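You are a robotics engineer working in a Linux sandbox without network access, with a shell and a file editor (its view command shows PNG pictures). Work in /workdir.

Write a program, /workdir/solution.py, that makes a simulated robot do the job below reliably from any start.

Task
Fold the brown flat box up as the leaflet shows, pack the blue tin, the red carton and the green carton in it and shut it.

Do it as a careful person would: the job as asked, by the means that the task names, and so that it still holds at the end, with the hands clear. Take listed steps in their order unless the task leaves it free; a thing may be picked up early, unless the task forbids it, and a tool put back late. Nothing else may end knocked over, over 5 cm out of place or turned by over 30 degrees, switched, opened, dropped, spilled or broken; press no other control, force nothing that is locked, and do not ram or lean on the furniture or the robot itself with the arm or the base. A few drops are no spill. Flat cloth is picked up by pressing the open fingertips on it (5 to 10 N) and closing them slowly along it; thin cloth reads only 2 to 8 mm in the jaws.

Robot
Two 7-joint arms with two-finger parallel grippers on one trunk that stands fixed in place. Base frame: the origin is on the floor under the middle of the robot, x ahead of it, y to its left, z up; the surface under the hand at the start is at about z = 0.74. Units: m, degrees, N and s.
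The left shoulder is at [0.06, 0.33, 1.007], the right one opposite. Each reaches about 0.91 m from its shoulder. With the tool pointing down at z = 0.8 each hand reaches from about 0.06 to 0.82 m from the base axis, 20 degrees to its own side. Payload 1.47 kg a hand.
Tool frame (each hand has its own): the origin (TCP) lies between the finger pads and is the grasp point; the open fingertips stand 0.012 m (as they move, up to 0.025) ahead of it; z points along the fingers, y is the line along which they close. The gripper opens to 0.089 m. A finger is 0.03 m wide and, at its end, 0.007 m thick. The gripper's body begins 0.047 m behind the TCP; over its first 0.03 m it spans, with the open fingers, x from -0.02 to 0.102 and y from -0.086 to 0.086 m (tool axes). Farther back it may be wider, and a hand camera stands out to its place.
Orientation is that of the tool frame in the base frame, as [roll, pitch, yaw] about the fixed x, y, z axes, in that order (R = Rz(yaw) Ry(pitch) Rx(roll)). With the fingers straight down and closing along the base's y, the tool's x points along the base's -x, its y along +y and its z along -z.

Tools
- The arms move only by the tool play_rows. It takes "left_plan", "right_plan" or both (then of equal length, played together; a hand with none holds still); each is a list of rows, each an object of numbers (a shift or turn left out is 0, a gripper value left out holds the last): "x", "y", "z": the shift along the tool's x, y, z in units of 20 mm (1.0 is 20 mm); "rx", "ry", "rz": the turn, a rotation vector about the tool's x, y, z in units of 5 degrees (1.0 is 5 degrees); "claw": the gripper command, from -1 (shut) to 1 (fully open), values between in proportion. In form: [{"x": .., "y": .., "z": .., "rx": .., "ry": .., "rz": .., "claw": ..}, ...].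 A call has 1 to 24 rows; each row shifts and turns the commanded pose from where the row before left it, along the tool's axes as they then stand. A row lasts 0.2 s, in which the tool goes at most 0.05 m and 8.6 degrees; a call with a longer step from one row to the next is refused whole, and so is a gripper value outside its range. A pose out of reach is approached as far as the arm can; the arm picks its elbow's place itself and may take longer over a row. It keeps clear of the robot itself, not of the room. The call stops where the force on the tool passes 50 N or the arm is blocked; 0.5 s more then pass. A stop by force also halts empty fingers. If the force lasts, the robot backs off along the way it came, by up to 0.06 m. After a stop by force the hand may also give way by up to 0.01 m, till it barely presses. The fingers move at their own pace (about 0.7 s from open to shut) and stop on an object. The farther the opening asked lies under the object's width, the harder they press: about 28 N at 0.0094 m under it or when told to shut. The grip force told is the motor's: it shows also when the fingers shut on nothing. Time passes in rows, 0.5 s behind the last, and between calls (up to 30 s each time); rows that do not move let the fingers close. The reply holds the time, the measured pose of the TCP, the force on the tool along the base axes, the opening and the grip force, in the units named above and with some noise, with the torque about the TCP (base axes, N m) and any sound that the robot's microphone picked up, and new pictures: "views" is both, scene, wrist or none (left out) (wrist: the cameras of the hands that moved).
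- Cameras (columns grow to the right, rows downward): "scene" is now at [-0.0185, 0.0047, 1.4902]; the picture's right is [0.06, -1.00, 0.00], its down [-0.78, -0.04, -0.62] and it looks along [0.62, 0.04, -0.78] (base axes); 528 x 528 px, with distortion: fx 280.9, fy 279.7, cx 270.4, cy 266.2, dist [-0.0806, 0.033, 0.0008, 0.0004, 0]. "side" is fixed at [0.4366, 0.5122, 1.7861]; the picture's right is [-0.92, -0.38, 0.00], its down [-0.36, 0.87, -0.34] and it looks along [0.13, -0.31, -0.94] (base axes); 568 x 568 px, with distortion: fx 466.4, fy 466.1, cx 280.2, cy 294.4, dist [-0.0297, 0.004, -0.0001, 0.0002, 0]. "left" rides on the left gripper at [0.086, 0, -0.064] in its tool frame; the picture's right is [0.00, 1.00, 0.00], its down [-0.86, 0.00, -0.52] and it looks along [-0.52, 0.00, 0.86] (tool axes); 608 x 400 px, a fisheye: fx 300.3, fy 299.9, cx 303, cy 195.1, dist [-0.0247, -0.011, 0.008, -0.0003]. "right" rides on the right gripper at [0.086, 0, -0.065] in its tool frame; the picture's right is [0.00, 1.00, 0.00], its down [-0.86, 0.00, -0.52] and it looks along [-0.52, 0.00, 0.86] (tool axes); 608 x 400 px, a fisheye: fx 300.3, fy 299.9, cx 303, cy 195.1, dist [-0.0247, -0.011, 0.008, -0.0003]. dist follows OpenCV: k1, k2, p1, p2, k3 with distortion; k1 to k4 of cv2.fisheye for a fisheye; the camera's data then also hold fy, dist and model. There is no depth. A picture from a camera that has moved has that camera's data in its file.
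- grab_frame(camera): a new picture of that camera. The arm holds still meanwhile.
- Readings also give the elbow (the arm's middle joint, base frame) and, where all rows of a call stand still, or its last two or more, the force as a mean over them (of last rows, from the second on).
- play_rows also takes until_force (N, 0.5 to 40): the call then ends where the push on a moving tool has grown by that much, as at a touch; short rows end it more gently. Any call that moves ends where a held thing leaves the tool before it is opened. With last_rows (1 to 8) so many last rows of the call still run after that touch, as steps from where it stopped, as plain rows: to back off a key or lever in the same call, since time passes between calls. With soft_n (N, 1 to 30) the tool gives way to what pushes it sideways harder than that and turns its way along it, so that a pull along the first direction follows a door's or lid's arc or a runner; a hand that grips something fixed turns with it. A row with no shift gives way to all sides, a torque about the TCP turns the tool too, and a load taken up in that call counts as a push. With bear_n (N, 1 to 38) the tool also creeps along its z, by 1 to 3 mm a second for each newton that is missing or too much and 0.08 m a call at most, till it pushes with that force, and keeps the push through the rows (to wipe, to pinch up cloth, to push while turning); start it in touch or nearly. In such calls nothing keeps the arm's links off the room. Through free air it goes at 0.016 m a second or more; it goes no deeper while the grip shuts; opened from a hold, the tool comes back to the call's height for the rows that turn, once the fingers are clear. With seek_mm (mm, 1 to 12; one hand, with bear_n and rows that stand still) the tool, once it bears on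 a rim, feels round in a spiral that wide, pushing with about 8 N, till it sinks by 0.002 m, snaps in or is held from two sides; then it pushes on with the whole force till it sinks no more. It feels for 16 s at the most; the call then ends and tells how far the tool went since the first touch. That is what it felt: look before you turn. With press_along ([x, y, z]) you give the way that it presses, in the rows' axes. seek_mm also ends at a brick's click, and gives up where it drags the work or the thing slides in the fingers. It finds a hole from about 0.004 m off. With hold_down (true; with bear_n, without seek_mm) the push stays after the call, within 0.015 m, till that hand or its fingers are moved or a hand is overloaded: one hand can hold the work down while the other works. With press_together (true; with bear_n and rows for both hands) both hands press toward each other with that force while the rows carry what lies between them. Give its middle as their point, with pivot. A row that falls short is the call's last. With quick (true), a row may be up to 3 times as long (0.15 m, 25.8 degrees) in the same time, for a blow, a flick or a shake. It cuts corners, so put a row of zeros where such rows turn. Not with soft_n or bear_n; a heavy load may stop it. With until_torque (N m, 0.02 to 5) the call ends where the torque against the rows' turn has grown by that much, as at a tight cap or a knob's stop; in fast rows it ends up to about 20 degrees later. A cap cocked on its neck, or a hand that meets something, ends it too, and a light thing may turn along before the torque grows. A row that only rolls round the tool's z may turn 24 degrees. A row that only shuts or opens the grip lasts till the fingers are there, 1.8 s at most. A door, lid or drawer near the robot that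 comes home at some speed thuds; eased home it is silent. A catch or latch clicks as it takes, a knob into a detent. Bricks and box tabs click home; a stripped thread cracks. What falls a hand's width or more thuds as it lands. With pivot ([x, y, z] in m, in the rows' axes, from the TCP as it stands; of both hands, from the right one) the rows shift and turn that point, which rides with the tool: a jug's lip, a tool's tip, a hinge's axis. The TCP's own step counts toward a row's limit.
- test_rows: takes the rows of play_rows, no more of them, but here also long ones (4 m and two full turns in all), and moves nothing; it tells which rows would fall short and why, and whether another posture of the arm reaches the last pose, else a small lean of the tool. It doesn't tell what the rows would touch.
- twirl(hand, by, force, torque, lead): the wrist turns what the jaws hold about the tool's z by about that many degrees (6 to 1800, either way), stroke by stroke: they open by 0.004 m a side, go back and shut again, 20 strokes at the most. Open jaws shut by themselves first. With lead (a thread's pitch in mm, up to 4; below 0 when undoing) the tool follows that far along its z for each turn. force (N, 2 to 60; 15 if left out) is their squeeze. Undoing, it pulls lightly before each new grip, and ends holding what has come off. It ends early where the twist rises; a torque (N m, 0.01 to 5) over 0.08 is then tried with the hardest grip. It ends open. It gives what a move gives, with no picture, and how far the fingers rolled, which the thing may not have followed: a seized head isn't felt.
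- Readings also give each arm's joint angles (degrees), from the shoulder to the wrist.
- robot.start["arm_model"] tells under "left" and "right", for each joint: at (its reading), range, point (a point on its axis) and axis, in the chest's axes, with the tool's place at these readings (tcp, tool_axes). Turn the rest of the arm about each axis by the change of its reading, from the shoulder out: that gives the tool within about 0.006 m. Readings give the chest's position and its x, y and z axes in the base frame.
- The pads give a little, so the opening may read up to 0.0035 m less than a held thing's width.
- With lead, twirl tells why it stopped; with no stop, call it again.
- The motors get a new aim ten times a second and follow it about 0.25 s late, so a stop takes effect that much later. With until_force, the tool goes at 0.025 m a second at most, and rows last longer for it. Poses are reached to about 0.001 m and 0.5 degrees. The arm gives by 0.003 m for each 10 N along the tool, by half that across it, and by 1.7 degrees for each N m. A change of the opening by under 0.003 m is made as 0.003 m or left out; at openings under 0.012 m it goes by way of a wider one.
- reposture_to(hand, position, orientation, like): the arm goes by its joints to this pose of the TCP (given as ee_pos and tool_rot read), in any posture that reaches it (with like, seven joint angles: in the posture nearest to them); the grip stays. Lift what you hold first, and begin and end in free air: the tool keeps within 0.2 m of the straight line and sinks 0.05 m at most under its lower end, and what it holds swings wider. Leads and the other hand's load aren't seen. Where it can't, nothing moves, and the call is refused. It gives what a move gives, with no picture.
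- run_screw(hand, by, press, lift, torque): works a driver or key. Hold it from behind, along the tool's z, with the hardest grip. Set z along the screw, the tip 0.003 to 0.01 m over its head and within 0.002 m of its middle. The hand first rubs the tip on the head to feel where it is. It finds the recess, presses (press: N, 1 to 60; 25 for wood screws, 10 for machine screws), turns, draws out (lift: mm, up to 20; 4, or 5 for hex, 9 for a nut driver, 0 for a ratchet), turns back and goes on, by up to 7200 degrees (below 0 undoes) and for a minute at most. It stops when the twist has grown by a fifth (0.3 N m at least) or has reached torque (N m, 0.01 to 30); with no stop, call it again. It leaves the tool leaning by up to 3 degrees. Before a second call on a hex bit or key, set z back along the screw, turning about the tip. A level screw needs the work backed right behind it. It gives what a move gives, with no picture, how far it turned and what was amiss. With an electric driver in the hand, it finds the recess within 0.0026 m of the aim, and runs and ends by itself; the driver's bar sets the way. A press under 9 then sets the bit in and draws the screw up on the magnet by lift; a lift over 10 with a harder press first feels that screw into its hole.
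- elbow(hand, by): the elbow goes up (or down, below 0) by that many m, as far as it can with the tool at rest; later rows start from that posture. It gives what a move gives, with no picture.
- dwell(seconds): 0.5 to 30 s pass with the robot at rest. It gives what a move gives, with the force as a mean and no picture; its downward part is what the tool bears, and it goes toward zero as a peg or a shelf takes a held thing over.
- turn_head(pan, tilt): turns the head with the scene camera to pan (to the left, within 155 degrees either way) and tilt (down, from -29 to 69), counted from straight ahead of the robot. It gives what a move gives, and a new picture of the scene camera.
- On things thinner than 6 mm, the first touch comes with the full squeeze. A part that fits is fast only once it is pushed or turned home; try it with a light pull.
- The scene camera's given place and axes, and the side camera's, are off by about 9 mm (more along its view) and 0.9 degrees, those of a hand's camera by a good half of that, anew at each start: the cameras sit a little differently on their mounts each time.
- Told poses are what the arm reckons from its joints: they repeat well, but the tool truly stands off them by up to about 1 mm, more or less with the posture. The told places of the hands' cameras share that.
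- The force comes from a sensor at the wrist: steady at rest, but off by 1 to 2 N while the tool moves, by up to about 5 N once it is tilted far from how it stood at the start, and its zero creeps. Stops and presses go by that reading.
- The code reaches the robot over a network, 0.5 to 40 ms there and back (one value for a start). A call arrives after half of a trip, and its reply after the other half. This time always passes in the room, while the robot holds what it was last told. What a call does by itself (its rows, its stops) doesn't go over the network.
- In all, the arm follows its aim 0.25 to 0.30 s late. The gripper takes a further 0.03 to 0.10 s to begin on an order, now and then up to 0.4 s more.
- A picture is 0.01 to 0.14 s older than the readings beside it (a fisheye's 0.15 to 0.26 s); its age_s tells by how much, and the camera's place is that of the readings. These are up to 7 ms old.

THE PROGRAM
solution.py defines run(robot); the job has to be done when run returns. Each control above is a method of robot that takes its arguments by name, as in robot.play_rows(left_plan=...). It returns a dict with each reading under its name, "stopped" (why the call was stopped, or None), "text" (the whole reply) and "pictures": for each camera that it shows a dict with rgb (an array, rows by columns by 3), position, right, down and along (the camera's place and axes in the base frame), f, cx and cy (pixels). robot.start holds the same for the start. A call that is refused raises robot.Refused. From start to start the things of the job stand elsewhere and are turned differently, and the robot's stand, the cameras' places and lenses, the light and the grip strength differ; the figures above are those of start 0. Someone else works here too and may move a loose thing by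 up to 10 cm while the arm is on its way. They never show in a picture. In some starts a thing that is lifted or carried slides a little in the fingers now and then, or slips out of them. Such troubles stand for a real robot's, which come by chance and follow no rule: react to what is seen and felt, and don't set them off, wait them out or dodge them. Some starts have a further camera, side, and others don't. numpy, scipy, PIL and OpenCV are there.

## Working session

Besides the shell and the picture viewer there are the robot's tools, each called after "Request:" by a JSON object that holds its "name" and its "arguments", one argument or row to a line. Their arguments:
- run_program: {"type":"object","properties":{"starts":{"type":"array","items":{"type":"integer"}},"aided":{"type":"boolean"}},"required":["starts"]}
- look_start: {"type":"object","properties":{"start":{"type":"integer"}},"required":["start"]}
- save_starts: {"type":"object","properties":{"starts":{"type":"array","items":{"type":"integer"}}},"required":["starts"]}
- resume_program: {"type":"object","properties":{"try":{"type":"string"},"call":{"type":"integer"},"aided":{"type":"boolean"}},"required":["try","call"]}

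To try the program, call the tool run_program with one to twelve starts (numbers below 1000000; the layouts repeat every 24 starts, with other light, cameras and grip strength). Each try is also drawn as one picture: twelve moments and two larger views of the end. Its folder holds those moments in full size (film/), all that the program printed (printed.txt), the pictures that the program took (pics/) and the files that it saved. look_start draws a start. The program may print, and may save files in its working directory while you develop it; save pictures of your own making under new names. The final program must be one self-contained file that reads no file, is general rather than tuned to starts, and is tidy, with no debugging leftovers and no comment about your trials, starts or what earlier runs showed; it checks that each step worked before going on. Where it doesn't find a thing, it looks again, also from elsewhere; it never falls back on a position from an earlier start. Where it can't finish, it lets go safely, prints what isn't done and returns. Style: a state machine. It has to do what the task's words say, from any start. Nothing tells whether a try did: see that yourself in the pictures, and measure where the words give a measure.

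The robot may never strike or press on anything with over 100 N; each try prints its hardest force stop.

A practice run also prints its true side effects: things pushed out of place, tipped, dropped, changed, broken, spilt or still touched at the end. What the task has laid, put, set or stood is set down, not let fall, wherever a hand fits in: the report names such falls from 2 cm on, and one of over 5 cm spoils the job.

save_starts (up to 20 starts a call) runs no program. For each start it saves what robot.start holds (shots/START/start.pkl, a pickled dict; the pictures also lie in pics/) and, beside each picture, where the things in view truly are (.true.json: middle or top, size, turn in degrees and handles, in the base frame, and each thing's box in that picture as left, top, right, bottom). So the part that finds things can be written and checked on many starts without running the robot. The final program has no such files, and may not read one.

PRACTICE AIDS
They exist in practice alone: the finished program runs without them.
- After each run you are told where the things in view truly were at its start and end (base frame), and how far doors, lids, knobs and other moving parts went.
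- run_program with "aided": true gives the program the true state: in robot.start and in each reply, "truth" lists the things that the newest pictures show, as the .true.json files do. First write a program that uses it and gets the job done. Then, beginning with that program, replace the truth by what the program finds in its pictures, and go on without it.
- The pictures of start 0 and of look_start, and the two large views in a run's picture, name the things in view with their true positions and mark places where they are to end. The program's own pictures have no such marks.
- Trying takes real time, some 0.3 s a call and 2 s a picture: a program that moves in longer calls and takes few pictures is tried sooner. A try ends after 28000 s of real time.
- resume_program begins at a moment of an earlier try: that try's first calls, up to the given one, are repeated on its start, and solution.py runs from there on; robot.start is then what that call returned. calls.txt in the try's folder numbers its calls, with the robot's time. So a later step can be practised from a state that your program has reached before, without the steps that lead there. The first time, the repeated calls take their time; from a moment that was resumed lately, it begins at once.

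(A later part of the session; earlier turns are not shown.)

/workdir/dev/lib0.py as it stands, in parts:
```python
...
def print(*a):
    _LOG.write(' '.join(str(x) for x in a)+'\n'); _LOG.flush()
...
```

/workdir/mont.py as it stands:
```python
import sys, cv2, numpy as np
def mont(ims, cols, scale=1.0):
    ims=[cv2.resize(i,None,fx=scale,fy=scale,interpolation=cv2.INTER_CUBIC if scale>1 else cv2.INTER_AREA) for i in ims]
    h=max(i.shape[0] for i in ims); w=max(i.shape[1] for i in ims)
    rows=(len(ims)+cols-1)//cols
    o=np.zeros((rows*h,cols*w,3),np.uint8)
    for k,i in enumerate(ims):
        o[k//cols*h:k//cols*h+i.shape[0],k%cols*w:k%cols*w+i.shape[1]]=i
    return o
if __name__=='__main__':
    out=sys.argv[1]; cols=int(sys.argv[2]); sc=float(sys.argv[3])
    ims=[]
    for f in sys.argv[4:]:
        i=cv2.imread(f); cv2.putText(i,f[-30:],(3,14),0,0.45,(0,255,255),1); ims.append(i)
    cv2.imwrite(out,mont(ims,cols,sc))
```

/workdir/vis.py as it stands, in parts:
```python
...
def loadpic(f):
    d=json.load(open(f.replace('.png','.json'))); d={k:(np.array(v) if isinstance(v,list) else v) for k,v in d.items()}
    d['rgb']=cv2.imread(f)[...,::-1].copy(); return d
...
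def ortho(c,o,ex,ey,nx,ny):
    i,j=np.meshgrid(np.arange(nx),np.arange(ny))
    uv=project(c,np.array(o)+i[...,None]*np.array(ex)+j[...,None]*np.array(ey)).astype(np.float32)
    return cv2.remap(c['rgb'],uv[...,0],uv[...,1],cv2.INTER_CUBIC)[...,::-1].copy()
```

View /workdir/v/a.png

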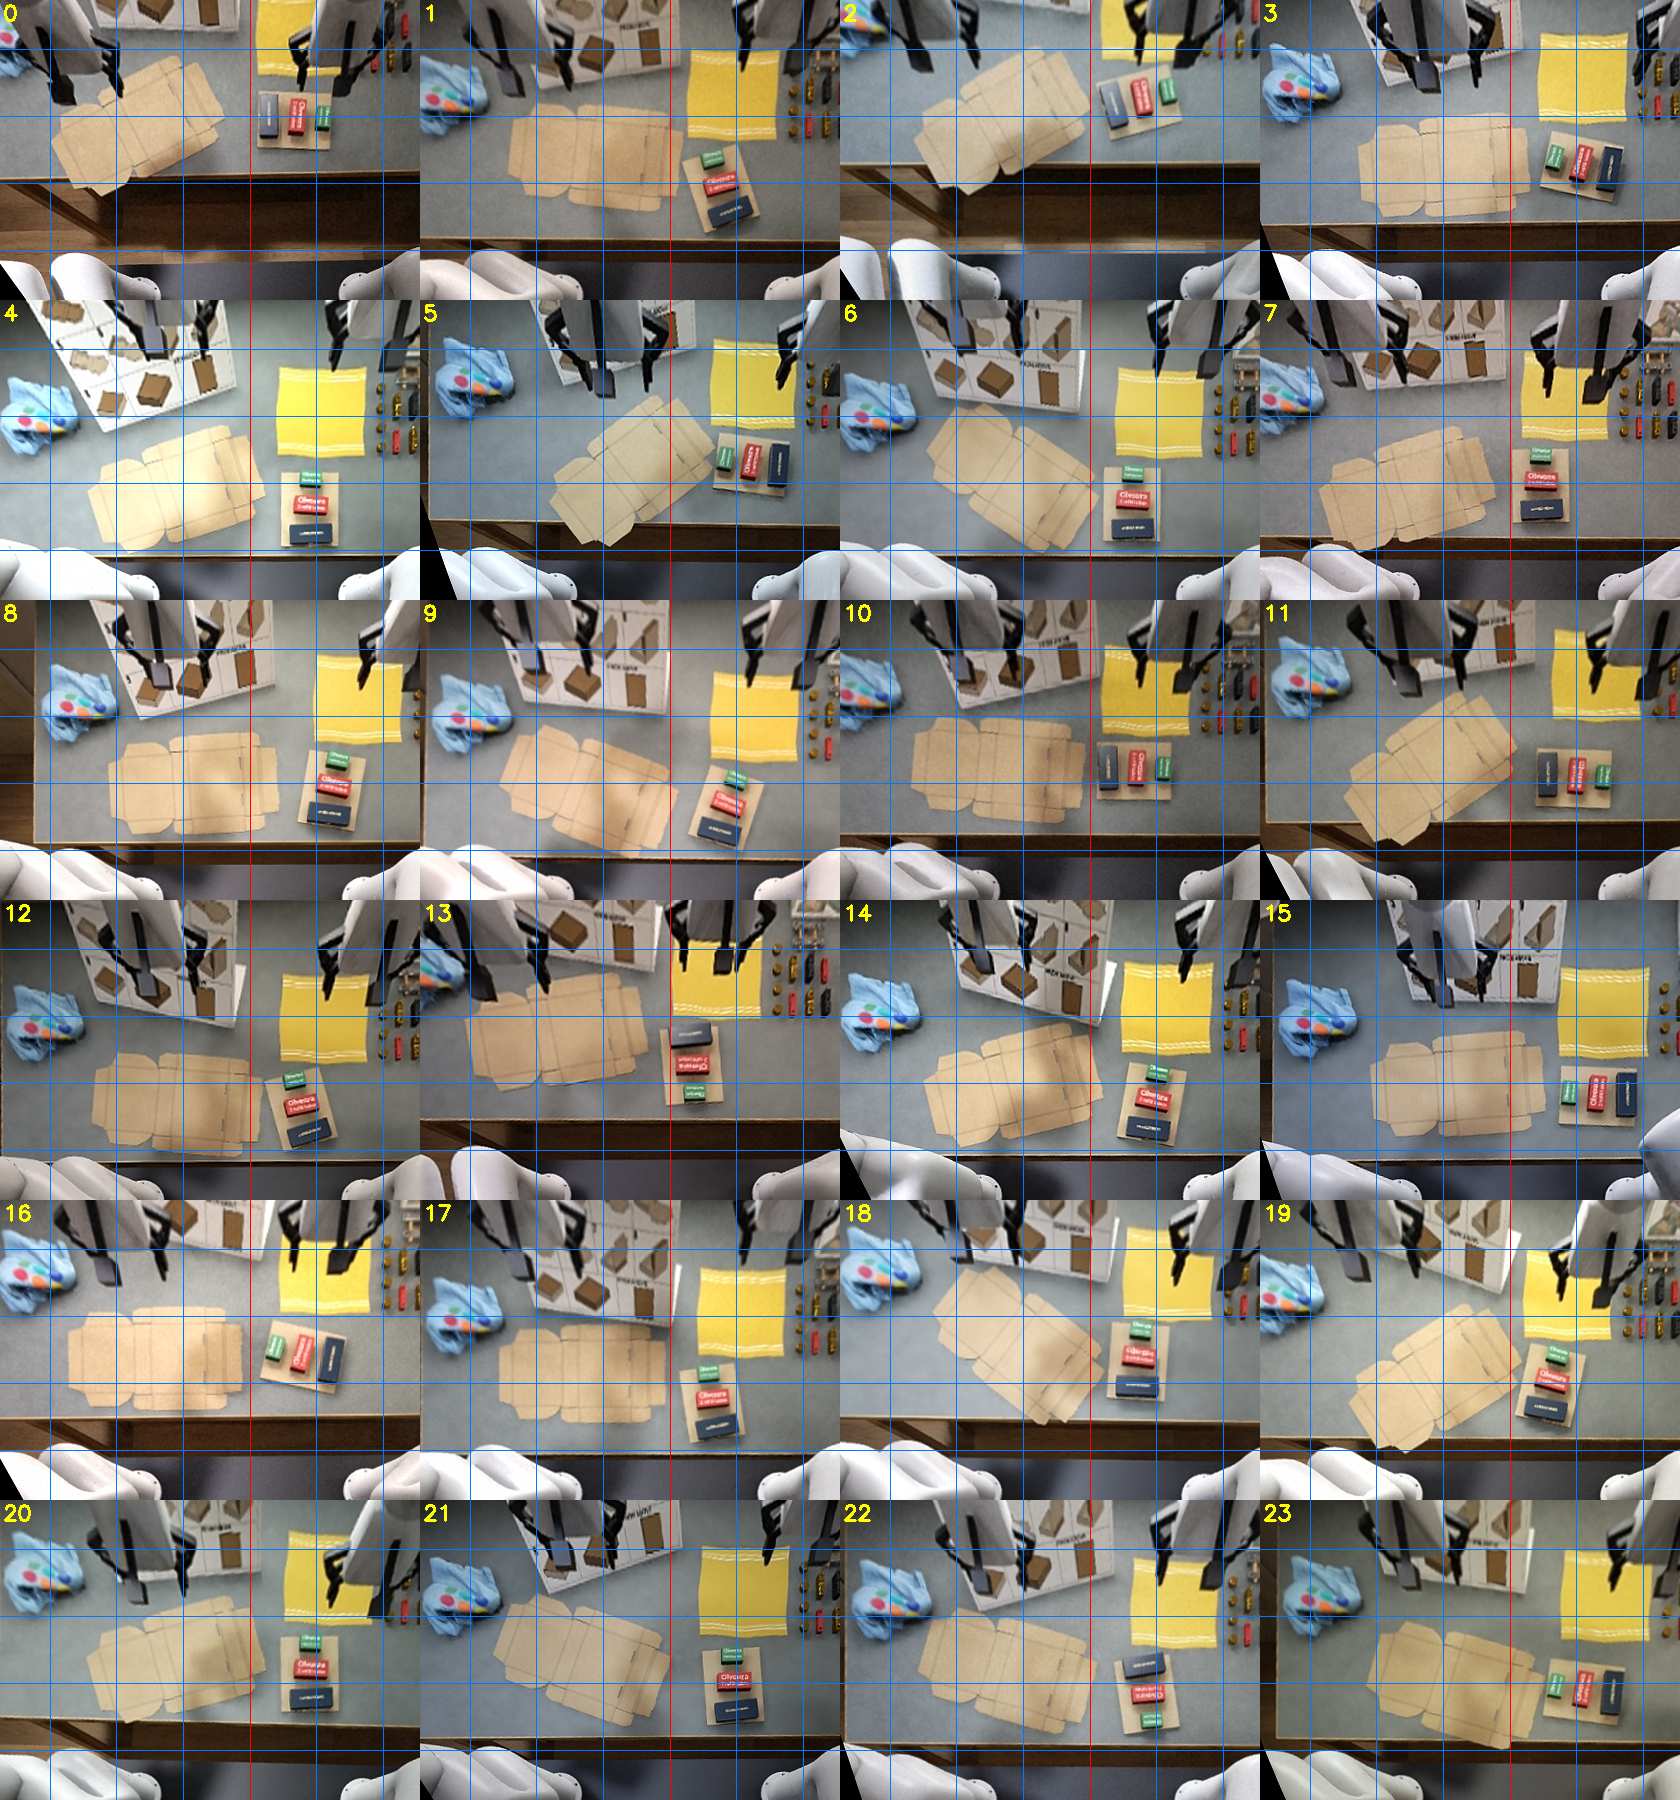

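```bash
cd /workdir && ls && cat dev/lib0.py
```

```text
L
dev
mont.py
pics
runs
shots
solution.py
start0
v
vis.py
import numpy as np, cv2, pickle, time
from scipy.spatial.transform import Rotation as Rot, Slerp
np.set_printoptions(precision=4, suppress=True, linewidth=200)
_T0=time.time()
_LOG=open('log.txt','w')
def print(*a):
    _LOG.write(' '.join(str(x) for x in a)+'\n'); _LOG.flush()
def rz(d): return Rot.from_euler('z',d,degrees=True).as_matrix()
def ry(d): return Rot.from_euler('y',d,degrees=True).as_matrix()
def rx(d): return Rot.from_euler('x',d,degrees=True).as_matrix()
DOWN=np.diag([-1.,1,-1])
def sind(a): return np.sin(np.radians(a))
def cosd(a): return np.cos(np.radians(a))
SHORT={'left side':'LS','right side':'RS','left front ear':'LFE','right front ear':'RFE','left back ear':'LBE','right back ear':'RBE','front wall':'FW','wall top':'WT','inner wall':'IW','back wall':'BW','lid':'LID','left lid wing':'LW','right lid wing':'RW','lid flap':'FL'}
class Bot:
    def __init__(s,robot):
        s.r=robot; s.last=robot.start
        s.cmd={h:s.pose(h) for h in('left','right')}
        s.setbox(robot.start)
    def setbox(s,r):
        T={t['name']:t for t in r.get('truth',[])}
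        if 'brown flat box' in T:
            b=T['brown flat box']; s.o=np.array([*b['centre'][:2],0.74]); s.B=rz(b['yaw'])
    def ang(s,r=None):
        r=r or s.last
        T={t['name']:t for t in r.get('truth',[])}
        b=T.get('brown flat box',{})
        return ' '.join(f"{v}={T['brown flat box '+k]['now']:.1f}" for k,v in SHORT.items() if 'brown flat box '+k in T and abs(T['brown flat box '+k]['now'])>0.6)+(f" box {((np.array(b['centre'])-s.o)*1000).round().astype(int).tolist()} {b.get('yaw')} {b.get('tilt')}" if b else '')
    def pose(s,h):
        return np.array(s.last[h+'_ee_pos']),Rot.from_euler('xyz',s.last[h+'_tool_rot'],degrees=True).as_matrix()
    def W(s,mm,R,c=None,off=(0,0,24.4)):
        R=s.B@R
        return (s.o+s.B@np.array(mm,float)/1000-R@np.array(off)/1000,R,c)
    def tip(s,h,off=(0,0,24.4)):
        p,R=s.pose(h); return s.B.T@(p+R@np.array(off)/1000-s.o)*1000
    def rows(s,h,pts,v=0.04,w=8.):
        p,R=s.cmd[h]; out=[]
        for q,Q,c in pts:
            q=np.array(q,float)
            rv=Rot.from_matrix(R.T@Q).as_rotvec()
            ang=np.degrees(np.linalg.norm(rv))
            ww=22 if np.degrees(np.linalg.norm(rv[:2]))<1e-3 and np.linalg.norm(q-p)<1e-5 else w
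            n=max(1,int(np.ceil(max(np.linalg.norm(q-p)/v,ang/ww))))
            d=(q-p)/n
            for i in range(n):
                l=R.T@d/0.02; r=np.degrees(rv)/n/5
                row=dict(x=l[0],y=l[1],z=l[2],rx=r[0],ry=r[1],rz=r[2])
                if c is not None: row['claw']=c
                out.append({k:float(x) for k,x in row.items()}); R=R@Rot.from_rotvec(rv/n).as_matrix()
            p=q
        return out,(p,R)
    def go(s,h,pts,v=0.045,w=8.,off=(0,0,24.4),tag='',**kw):
        rows,end=s.rows(h,pts,v,w)
        for i in range(0,len(rows),24):
            s.last=s.r.play_rows(**{h+'_plan':rows[i:i+24]},**kw)
            if s.last['stopped']: break
        p,R=s.pose(h)
        ea=np.degrees(Rot.from_matrix(R.T@end[1]).magnitude())
        s.cmd[h]=s.pose(h) if s.last['stopped'] else end
        if 'bear_n' in kw: s.cmd[h]=(p,end[1])
        elif not s.last['stopped'] and (ea>5 or np.linalg.norm(p-end[0])>0.025):
            print('SHORT?',s.last[h+'_joint angles'],[k for k in s.last if not k.startswith(('left','right','chest'))]); s.cmd[h]=(p,R)
        extra=[l for l in s.last['text'].split('\n') if not l.startswith(('time','left_','right_','chest','head','left joints','right joints','stopped'))]
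        print(tag,h[0],'t',s.last['time'],'rt',round(time.time()-_T0),'tip',s.tip(h,off).round(1),'err',(s.B.T@(p-end[0])*1000).round(1),round(ea,1),'F',(s.B.T@s.last[h+'_contact_force']).round(1),'w',s.last[h+'_grip_width'],(s.last['stopped'] or '').replace('the force on the tool ','').replace('stopped in ','')[:40],extra or '','|',s.ang())
        return s.last
    def pic(s,c):
        r=s.r.grab_frame(camera=c); print('pic',c,s.ang(r)); return r

    def roll(s,h,yaw):
        p,R=s.cmd[h]; n=int(np.ceil(abs(yaw)/20))
        return s.go(h,[(p,rz(yaw*(i+1)/n)@R,-1) for i in range(n)])
    def press(s,h,xy,R,force):
        s.go(h,[s.W([*xy,40],R,-1),s.W([*xy,12],R)])
        s.go(h,[s.W([*xy,-5],R)],v=0.003,until_force=3)
        t=s.tip(h); c=t-[0,0,force*0.3]
        for i in range(3):
            s.go(h,[s.W(c,R)],v=0.004); F=s.B.T@s.last[h+'_contact_force']
            c=c+np.array([F[0]*0.45,F[1]*0.45,(F[2]-force)*0.55])
        s.go(h,[s.W(c,R)],v=0.004)
```

```bash
cd /workdir && cat dev/p6.py && echo ------- && cat dev/p7.py && echo ------- && cat dev/p8.py && cat vis.py && cat L
```

```text
def run(robot):
    b=Bot(robot); W=b.W
    var=0 if b.o[0]>0.44 else 1
    b.roll('right',-160)
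    Rr=ry(20)@rx(20)@rz(-160)@DOWN
    b.go('left',[W([-195,30,100],DOWN,-1)])
    b.go('right',[W([0,-15,150],Rr)])
    b.press('right',[0,-15],Rr,30)
    def trial(name,R,c,o,pre,z0,rise,Y=20):
        print('==',name)
        b.setbox(b.last)
        b.go('left',[W([-195,Y,100],R,c,off=o),W([-160,Y,30],R,c,off=o),W([-153,Y,8],R,off=o),W([-153,Y,z0],R,off=o),W([-153,Y,z0],R,off=o)],off=o)
        def arc(a): return W([-101.5-(48-pre)*cosd(a),Y,z0+48*sind(a)*(1-pre/96)],R,off=o)
        b.go('left',[arc(0)],v=0.003,off=o)
        a0=0
        for a in rise:
            b.go('left',[arc(x) for x in np.linspace(a0,a,3)[1:]],off=o,tag=f'arc{a}'); a0=a
        t=b.tip('left',o)
        b.go('left',[W(t+[-25,0,0],R,off=o)],off=o,tag='rel')
    if var==0: trial('narrow',DOWN,-1,(-15,0,24.4),14,0.8,(5,10,15,20,25,30,40,50,60))
    else: trial('pad',ry(-3)@rz(90)@DOWN,1,(0,44.5,12.1),9,0.0,(5,10,15,20,25,30,40))
-------
def run(robot):
    b=Bot(robot); W=b.W
    Y=10; o=(-15,0,24.4); R=DOWN
    def pt(a):
        # finger's leading edge: vertical face on the wall's corner below 90, edge on the face above
        if a<=90: return [-101.5-48*cosd(a)-1.5*sind(a),Y,max(2,min(1.5+48*sind(a)-12,36))]
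        return [-101.5-38*cosd(a)-1.5*sind(a),Y,1.5+38*sind(a)-1.5*cosd(a)]
    def fold(a0,a1,dwell=0):
        pts=[np.array(pt(a)) for a in np.arange(a0,a1+0.1,(a1-a0)/np.ceil((a1-a0)/10))]
        b.go('left',[W(p,R,off=o) for p in pts],off=o,tag=f'to{a1}')
        if dwell: b.last=robot.dwell(seconds=dwell); print('dwell',b.ang(),b.last['left_contact_force'])
        now=[t['now'] for t in b.last['truth'] if t['name'].endswith('left side')]
        back=[np.array(pt(a)) for a in np.linspace(a1,max(a1-75,20),6)[1:]]
        b.go('left',[W(p,R,off=o) for p in back]+[W(back[-1]+[-6,0,0],R,off=o)],off=o,tag='back')
    b.go('left',[W([-155,Y,30],R,off=o),W([-152,Y,5],R,off=o)],off=o)
    fold(20,90)
    b.last=robot.dwell(seconds=5); print('dwell',b.ang())
    fold(30,90,6)
    fold(30,120)
    fold(50,145)
    fold(70,165)
    fold(80,180)
    b.last=robot.dwell(seconds=10); print('dwell',b.ang())
    b.pic('left');b.pic('side')
-------
def run(robot):
    b=Bot(robot); W=b.W
    Y=10; o=(-15,0,24.4); R=DOWN
    def pt(a):
        # finger's leading edge: vertical face on the wall's corner below 90, edge on the face above
        if a<=90: return [-101.5-48*cosd(a)-1.5*sind(a),Y,max(2,min(1.5+48*sind(a)-12,36))]
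        return [-101.5-38*cosd(a)-1.5*sind(a),Y,1.5+38*sind(a)-1.5*cosd(a)]
    def fold(a0,a1,dwell=0):
        pts=[np.array(pt(a)) for a in np.arange(a0,a1+0.1,(a1-a0)/np.ceil((a1-a0)/10))]
        b.go('left',[W(p,R,off=o) for p in pts],off=o,tag=f'to{a1}')
        if dwell: b.last=robot.dwell(seconds=dwell); print('dwell',round(time.time()-_T0),b.ang(),b.last['left_contact_force'])
        now=[t['now'] for t in b.last['truth'] if t['name'].endswith('left side')]
        back=[np.array(pt(a)) for a in np.linspace(a1,max(a1-80,20),6)[1:]]
        b.go('left',[W(p,R,off=o) for p in back]+[W(back[-1]+[-6,0,0],R,off=o)],off=o,tag='back')
    b.go('left',[W([-155,Y,30],R,off=o),W([-152,Y,5],R,off=o)],off=o)
    fold(20,135)
    fold(60,135,4)
    fold(60,135,8)
    fold(70,135,16)
    fold(70,135,30)
import cv2,json,numpy as np
def loadpic(f):
    d=json.load(open(f.replace('.png','.json'))); d={k:(np.array(v) if isinstance(v,list) else v) for k,v in d.items()}
    d['rgb']=cv2.imread(f)[...,::-1].copy(); return d
def project(c,P):
    Q=(P-c['position'])@np.array([c['right'],c['down'],c['along']]).T
    x,y,z=Q[...,0],Q[...,1],Q[...,2]; k=c['dist']
    if c['model']=='fisheye':
        r=np.hypot(x,y)+1e-12; t=np.arctan2(r,z); t2=t*t
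        s=t*(1+t2*(k[0]+t2*(k[1]+t2*(k[2]+t2*k[3]))))/r
        u,v=x*s,y*s
    else:
        a,b=x/z,y/z; r2=a*a+b*b; s=1+r2*(k[0]+r2*(k[1]+r2*k[4]))
        u=a*s+2*k[2]*a*b+k[3]*(r2+2*a*a); v=b*s+k[2]*(r2+2*b*b)+2*k[3]*a*b
    return np.stack([c['cx']+c['f']*u,c['cy']+c['fy']*v],-1)
def ortho(c,o,ex,ey,nx,ny):
    i,j=np.meshgrid(np.arange(nx),np.arange(ny))
    uv=project(c,np.array(o)+i[...,None]*np.array(ex)+j[...,None]*np.array(ey)).astype(np.float32)
    return cv2.remap(c['rgb'],uv[...,0],uv[...,1],cv2.INTER_CUBIC)[...,::-1].copy()
#!/bin/bash
# show the logs of the newest run (all its starts); args: run prefix (or -), grep pattern
N=$1; if [ -z "$N" ] || [ "$N" = - ]; then N=$(ls /workdir/runs | tail -1 | cut -d_ -f1); fi
for D in /workdir/runs/${N}*; do [ -d $D ] || continue; echo "## $D"; F=$(find $D -name log.txt); [ -n "$F" ] && grep -E "${2:-.}" $F | cut -c1-250; done
```

View /workdir/start0/pics/000_scene.png

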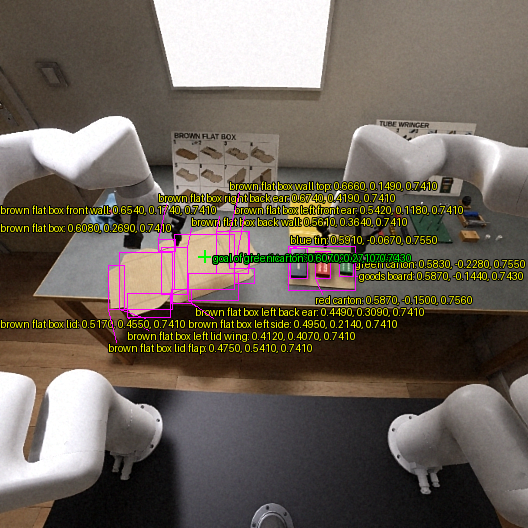

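```bash
cd /workdir && python3 -c "
import json
d=json.load(open('shots/16/pics/000_scene.true.json'))
for t in (d if isinstance(d,list) else d.get('things',d)): print(t)
"; ls v | head -80; ls runs; ls runs/011*; cat runs/011*/printed.txt | head -40
```

```text
{'name': 'brown flat box', 'centre': [0.449, 0.211, 0.741], 'size': [0.203, 0.163, 0.003], 'yaw': 0.0, 'tilt': 0, 'foot_top_z': [0.74, 0.743], 'box': [174, 234, 234, 290]}
{'name': 'blue tin', 'centre': [0.43, -0.228, 0.755], 'size': [0.124, 0.056, 0.019], 'yaw': -11.0, 'tilt': 0, 'foot_top_z': [0.746, 0.765], 'box': [338, 244, 359, 283]}
{'name': 'brown flat box inside', 'top': [0.449, 0.213, 0.743], 'size': [0.176, 0.126], 'yaw': 0.0}
{'name': 'red carton', 'centre': [0.449, -0.146, 0.756], 'size': [0.096, 0.046, 0.02], 'yaw': -16.0, 'tilt': 0, 'foot_top_z': [0.746, 0.766], 'box': [310, 242, 331, 273]}
{'name': 'green carton', 'centre': [0.467, -0.07, 0.755], 'size': [0.062, 0.042, 0.018], 'yaw': -16.0, 'tilt': 0, 'foot_top_z': [0.746, 0.764], 'box': [287, 242, 305, 264]}
{'name': 'goods board', 'centre': [0.448, -0.152, 0.743], 'size': [0.17, 0.22, 0.006], 'yaw': -13.0, 'tilt': 0, 'foot_top_z': [0.74, 0.746], 'box': [282, 232, 360, 291]}
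{'name': 'brown flat box left side', 'centre': [0.323, 0.211, 0.741], 'moves': 'turns', 'axis': [0.0, 1.0, 0.0], 'pivot': [0.347, 0.211, 0.741], 'now': 0.0, 'shut_open': [90.0, 0.0], 'box': [172, 289, 229, 304]}
{'name': 'brown flat box front wall', 'centre': [0.449, 0.105, 0.741], 'moves': 'turns', 'axis': [-1.0, 0.0, 0.0], 'pivot': [0.449, 0.129, 0.741], 'now': -0.0, 'shut_open': [90.0, 0.0], 'box': [229, 234, 249, 290]}
{'name': 'brown flat box back wall', 'centre': [0.449, 0.317, 0.741], 'moves': 'turns', 'axis': [1.0, 0.0, 0.0], 'pivot': [0.449, 0.293, 0.741], 'now': -0.0, 'shut_open': [90.0, 0.0], 'box': [158, 234, 186, 289]}
{'name': 'brown flat box wall top', 'centre': [0.449, 0.078, 0.741], 'moves': 'turns', 'axis': [-1.0, 0.0, 0.0], 'pivot': [0.449, 0.081, 0.741], 'now': -0.0, 'shut_open': [90.0, 0.0], 'box': [246, 235, 250, 289]}
{'name': 'brown flat box left front ear', 'centre': [0.323, 0.104, 0.741], 'handles': [[0.333, 0.081, 0.741]], 'moves': 'turns', 'axis': [-1.0, 0.0, 0.0], 'pivot': [0.323, 0.133, 0.741], 'now': -0.0, 'shut_open': [90.0, 0.0], 'box': [227, 290, 249, 304]}
{'name': 'brown flat box left back ear', 'centre': [0.324, 0.316, 0.741], 'handles': [[0.333, 0.337, 0.741]], 'moves': 'turns', 'axis': [1.0, 0.0, 0.0], 'pivot': [0.323, 0.289, 0.741], 'now': 0.0, 'shut_open': [90.0, 0.0], 'box': [154, 289, 175, 303]}
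{'name': 'brown flat box inner wall', 'centre': [0.449, 0.051, 0.741], 'handles': [[0.449, 0.035, 0.741]], 'moves': 'turns', 'axis': [-1.0, 0.0, 0.0], 'pivot': [0.449, 0.075, 0.741], 'now': 0.0, 'shut_open': [90.0, 0.0], 'box': [248, 235, 265, 289]}
{'name': 'brown flat box right side', 'centre': [0.575, 0.211, 0.741], 'moves': 'turns', 'axis': [0.0, -1.0, 0.0], 'pivot': [0.55, 0.211, 0.741], 'now': 0.0, 'shut_open': [90.0, 0.0], 'box': [186, 223, 235, 234]}
{'name': 'brown flat box right front ear', 'centre': [0.574, 0.103, 0.741], 'handles': [[0.57, 0.081, 0.741]], 'moves': 'turns', 'axis': [-1.0, 0.0, 0.0], 'pivot': [0.575, 0.133, 0.741], 'now': -0.0, 'shut_open': [90.0, 0.0], 'box': [233, 224, 252, 234]}
{'name': 'brown flat box right back ear', 'centre': [0.574, 0.316, 0.741], 'handles': [[0.57, 0.337, 0.741]], 'moves': 'turns', 'axis': [1.0, 0.0, 0.0], 'pivot': [0.575, 0.289, 0.741], 'now': 0.0, 'shut_open': [90.0, 0.0], 'box': [170, 224, 188, 234]}
a.png
b.png
c.png
003_start17
004_start16
005_start16
006_start16
007_start16
008_start16
008_start17
009_start16
009_start17
010_start16
011_start16
calls.txt
film
film.png
log.txt
printed.txt
solution.py
```

```bash
cd /workdir && python3 -c "
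import json,glob
seen={}
for f in sorted(glob.glob('shots/*/pics/*.true.json')):
    d=json.load(open(f))
    for t in (d if isinstance(d,list) else d.get('things',d)):
        if t['name'] not in seen: seen[t['name']]=(f,t)
for k,(f,t) in seen.items():
    t=dict(t); t.pop('box',None)
    if 'lid' in k or 'box' not in k: print(f.split('/')[1],t)
"; ls runs/003_start17 runs/003_start17/pics pics | head -60
```

```text
0 {'name': 'blue tin', 'centre': [0.591, -0.067, 0.755], 'size': [0.124, 0.056, 0.019], 'yaw': 179.0, 'tilt': 0, 'foot_top_z': [0.746, 0.765]}
0 {'name': 'red carton', 'centre': [0.587, -0.15, 0.756], 'size': [0.096, 0.046, 0.02], 'yaw': 174.0, 'tilt': 0, 'foot_top_z': [0.746, 0.766]}
0 {'name': 'green carton', 'centre': [0.583, -0.228, 0.755], 'size': [0.062, 0.042, 0.018], 'yaw': 174.0, 'tilt': 0, 'foot_top_z': [0.746, 0.764]}
0 {'name': 'goods board', 'centre': [0.587, -0.144, 0.743], 'size': [0.17, 0.22, 0.006], 'yaw': 177.0, 'tilt': 0, 'foot_top_z': [0.74, 0.746]}
0 {'name': 'brown flat box left lid wing', 'centre': [0.412, 0.407, 0.741], 'handles': [[0.395, 0.411, 0.741]], 'moves': 'turns', 'axis': [-0.44, 0.9, 0.0], 'pivot': [0.43, 0.412, 0.741], 'now': 0.0, 'shut_open': [90.0, 0.0]}
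0 {'name': 'brown flat box lid', 'centre': [0.517, 0.455, 0.741], 'moves': 'turns', 'axis': [0.9, 0.44, 0.0], 'pivot': [0.551, 0.386, 0.741], 'now': -0.0, 'shut_open': [90.0, 0.0]}
0 {'name': 'brown flat box lid flap', 'centre': [0.475, 0.541, 0.741], 'handles': [[0.47, 0.552, 0.741]], 'moves': 'turns', 'axis': [0.9, 0.44, 0.0], 'pivot': [0.484, 0.523, 0.741], 'now': 0.0, 'shut_open': [90.0, 0.0]}
10 {'name': 'thumb nut', 'centre': [0.545, -0.342, 0.748], 'size': [0.025, 0.025, 0.017], 'yaw': 90.0, 'tilt': 0, 'foot_top_z': [0.74, 0.757]}
12 {'name': 'yellow towel', 'centre': [0.609, -0.218, 0.741], 'corners': [[0.483, -0.087, 0.741], [0.48, -0.348, 0.741], [0.742, -0.355, 0.742], [0.746, -0.094, 0.741]], 'top_z': 0.742, 'own_corners': [[0.742, -0.355, 0.742], [0.746, -0.094, 0.741], [0.483, -0.087, 0.741], [0.48, -0.348, 0.741]], 'lies_open': 1.0}
12 {'name': 'brown flat box right lid wing', 'centre': [0.484, 0.357, 0.741], 'handles': [[0.499, 0.367, 0.741]], 'moves': 'turns', 'axis': [-0.09, -1.0, 0.0], 'pivot': [0.466, 0.356, 0.741], 'now': 0.0, 'shut_open': [90.0, 0.0]}
pics:

runs/003_start17:
calls.txt
film
film.png
pics
printed.txt
solution.py

runs/003_start17/pics:
000_left.json
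000_left.png
000_right.json
000_right.png
000_scene.json
000_scene.png
000_side.json
000_side.png
001_left.json
001_left.png
003_left.json
003_left.png
005_left.json
005_left.png
007_left.json
007_left.png
010_left.json
010_left.png
012_left.json
012_left.png
014_left.json
014_left.png
016_left.json
016_left.png
019_left.json
019_left.png
021_left.json
021_left.png
023_left.json
023_left.png
```

```bash
cd /workdir && python3 mont.py v/a.png 3 1 runs/003_start17/pics/00[1357]_left.png runs/003_start17/pics/01[02469]_left.png
```

```text
(no output)
```

View /workdir/v/a.png

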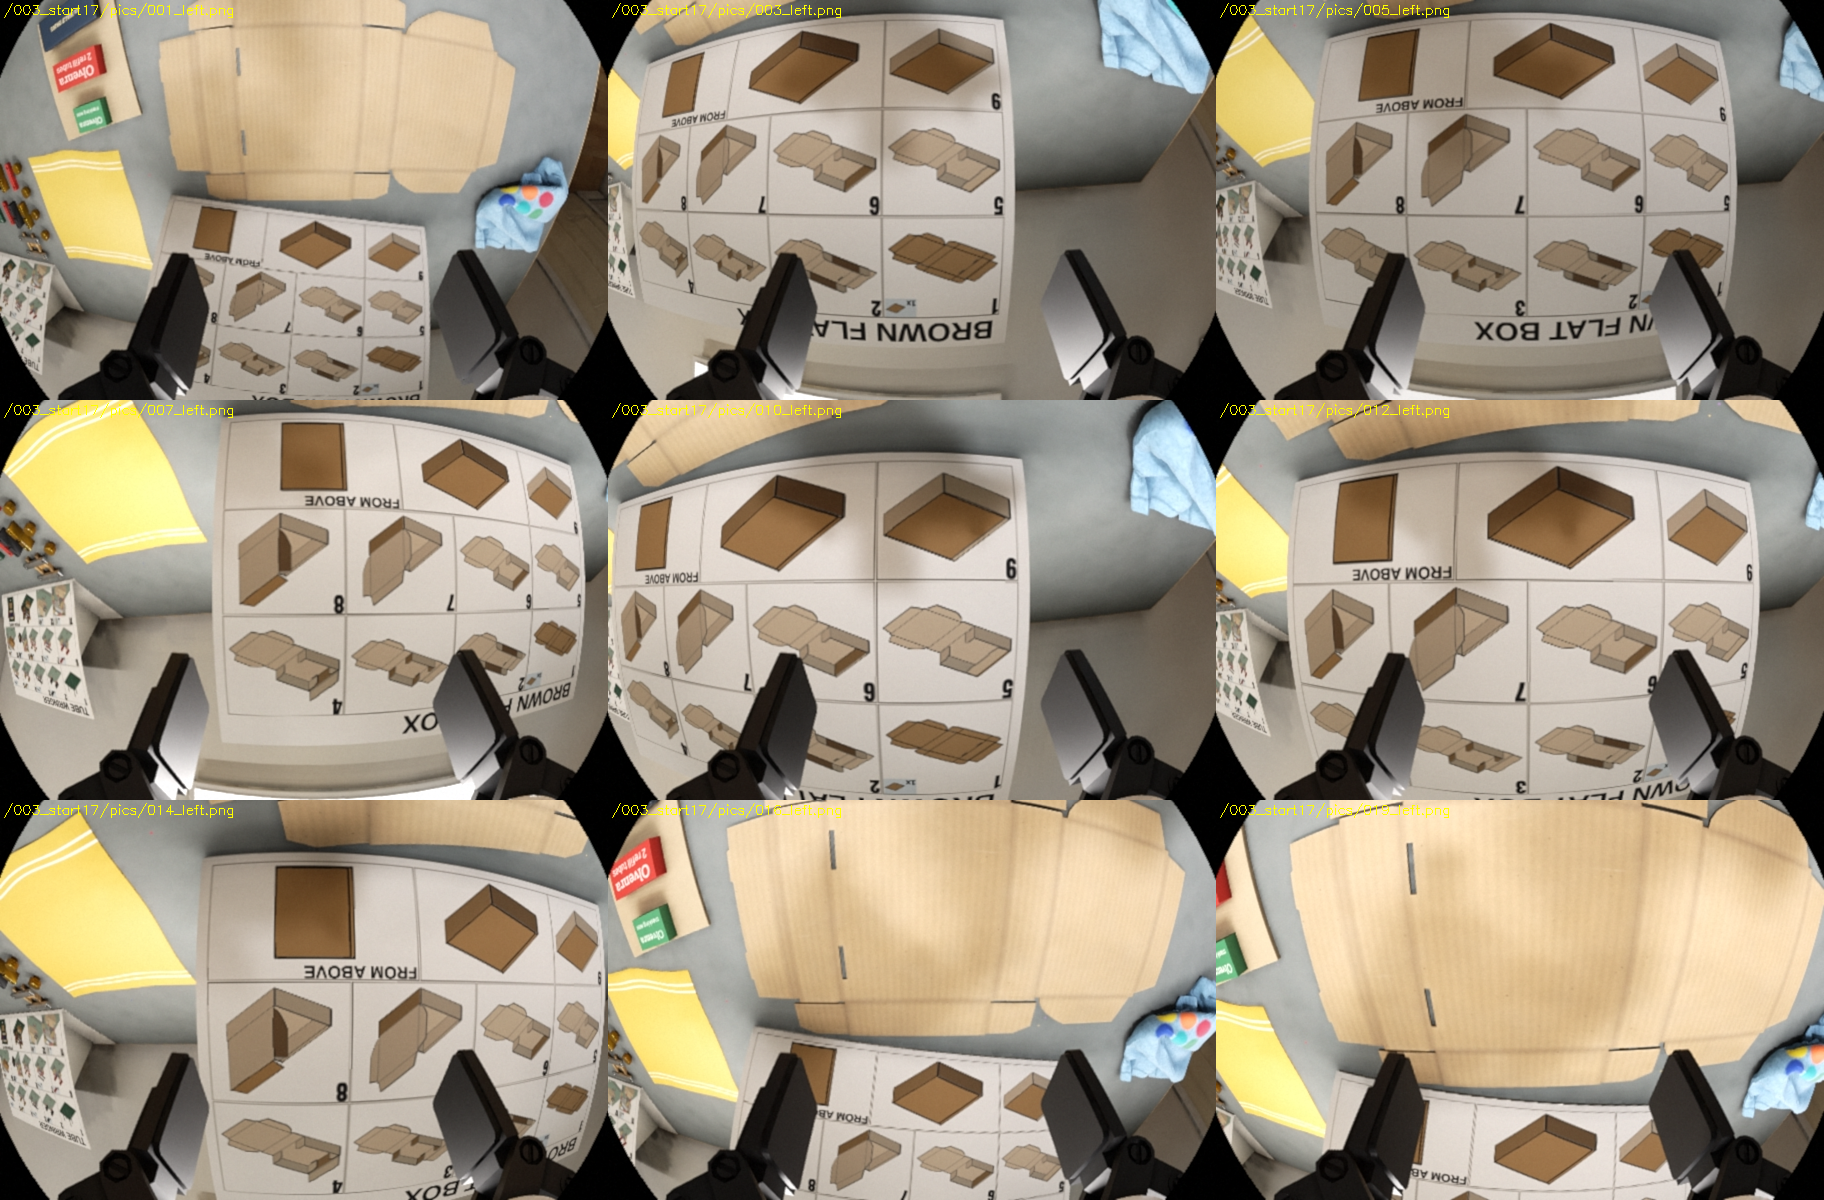

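```bash
cd /workdir && cat > dev/layouts.py <<'E'
import sys; sys.path.insert(0,'/workdir')
from vis import *; from mont import mont
import json
ims=[]
for s in range(24):
    c=loadpic(f'shots/{s}/pics/000_side.png')
    S=0.0033
    im=ortho(c,[0.95,0.75,0.741],[0,-S,0],[-S,0,0],380,260)
    def px(x,y): return (int((0.75-y)/S),int((0.95-x)/S))
    for x in (0.2,0.4,0.6,0.8): cv2.line(im,px(x,0.75),px(x,-0.5),(0,255,255),1)
    for y in (-0.2,0,0.2,0.4,0.6): cv2.line(im,px(0.1,y),px(0.95,y),(0,255,255) if y else (0,0,255),1)
    cv2.circle(im,px(0.06,-0.33),int(0.70/S),(255,0,0),1)
    cv2.putText(im,str(s),(5,20),0,0.7,(0,0,255),2)
    ims.append(im)
cv2.imwrite('v/a.png',np.vstack([np.hstack(ims[i*4:i*4+4]) for i in range(6)]))
E
python3 dev/layouts.py
```

```text
(no output)
```

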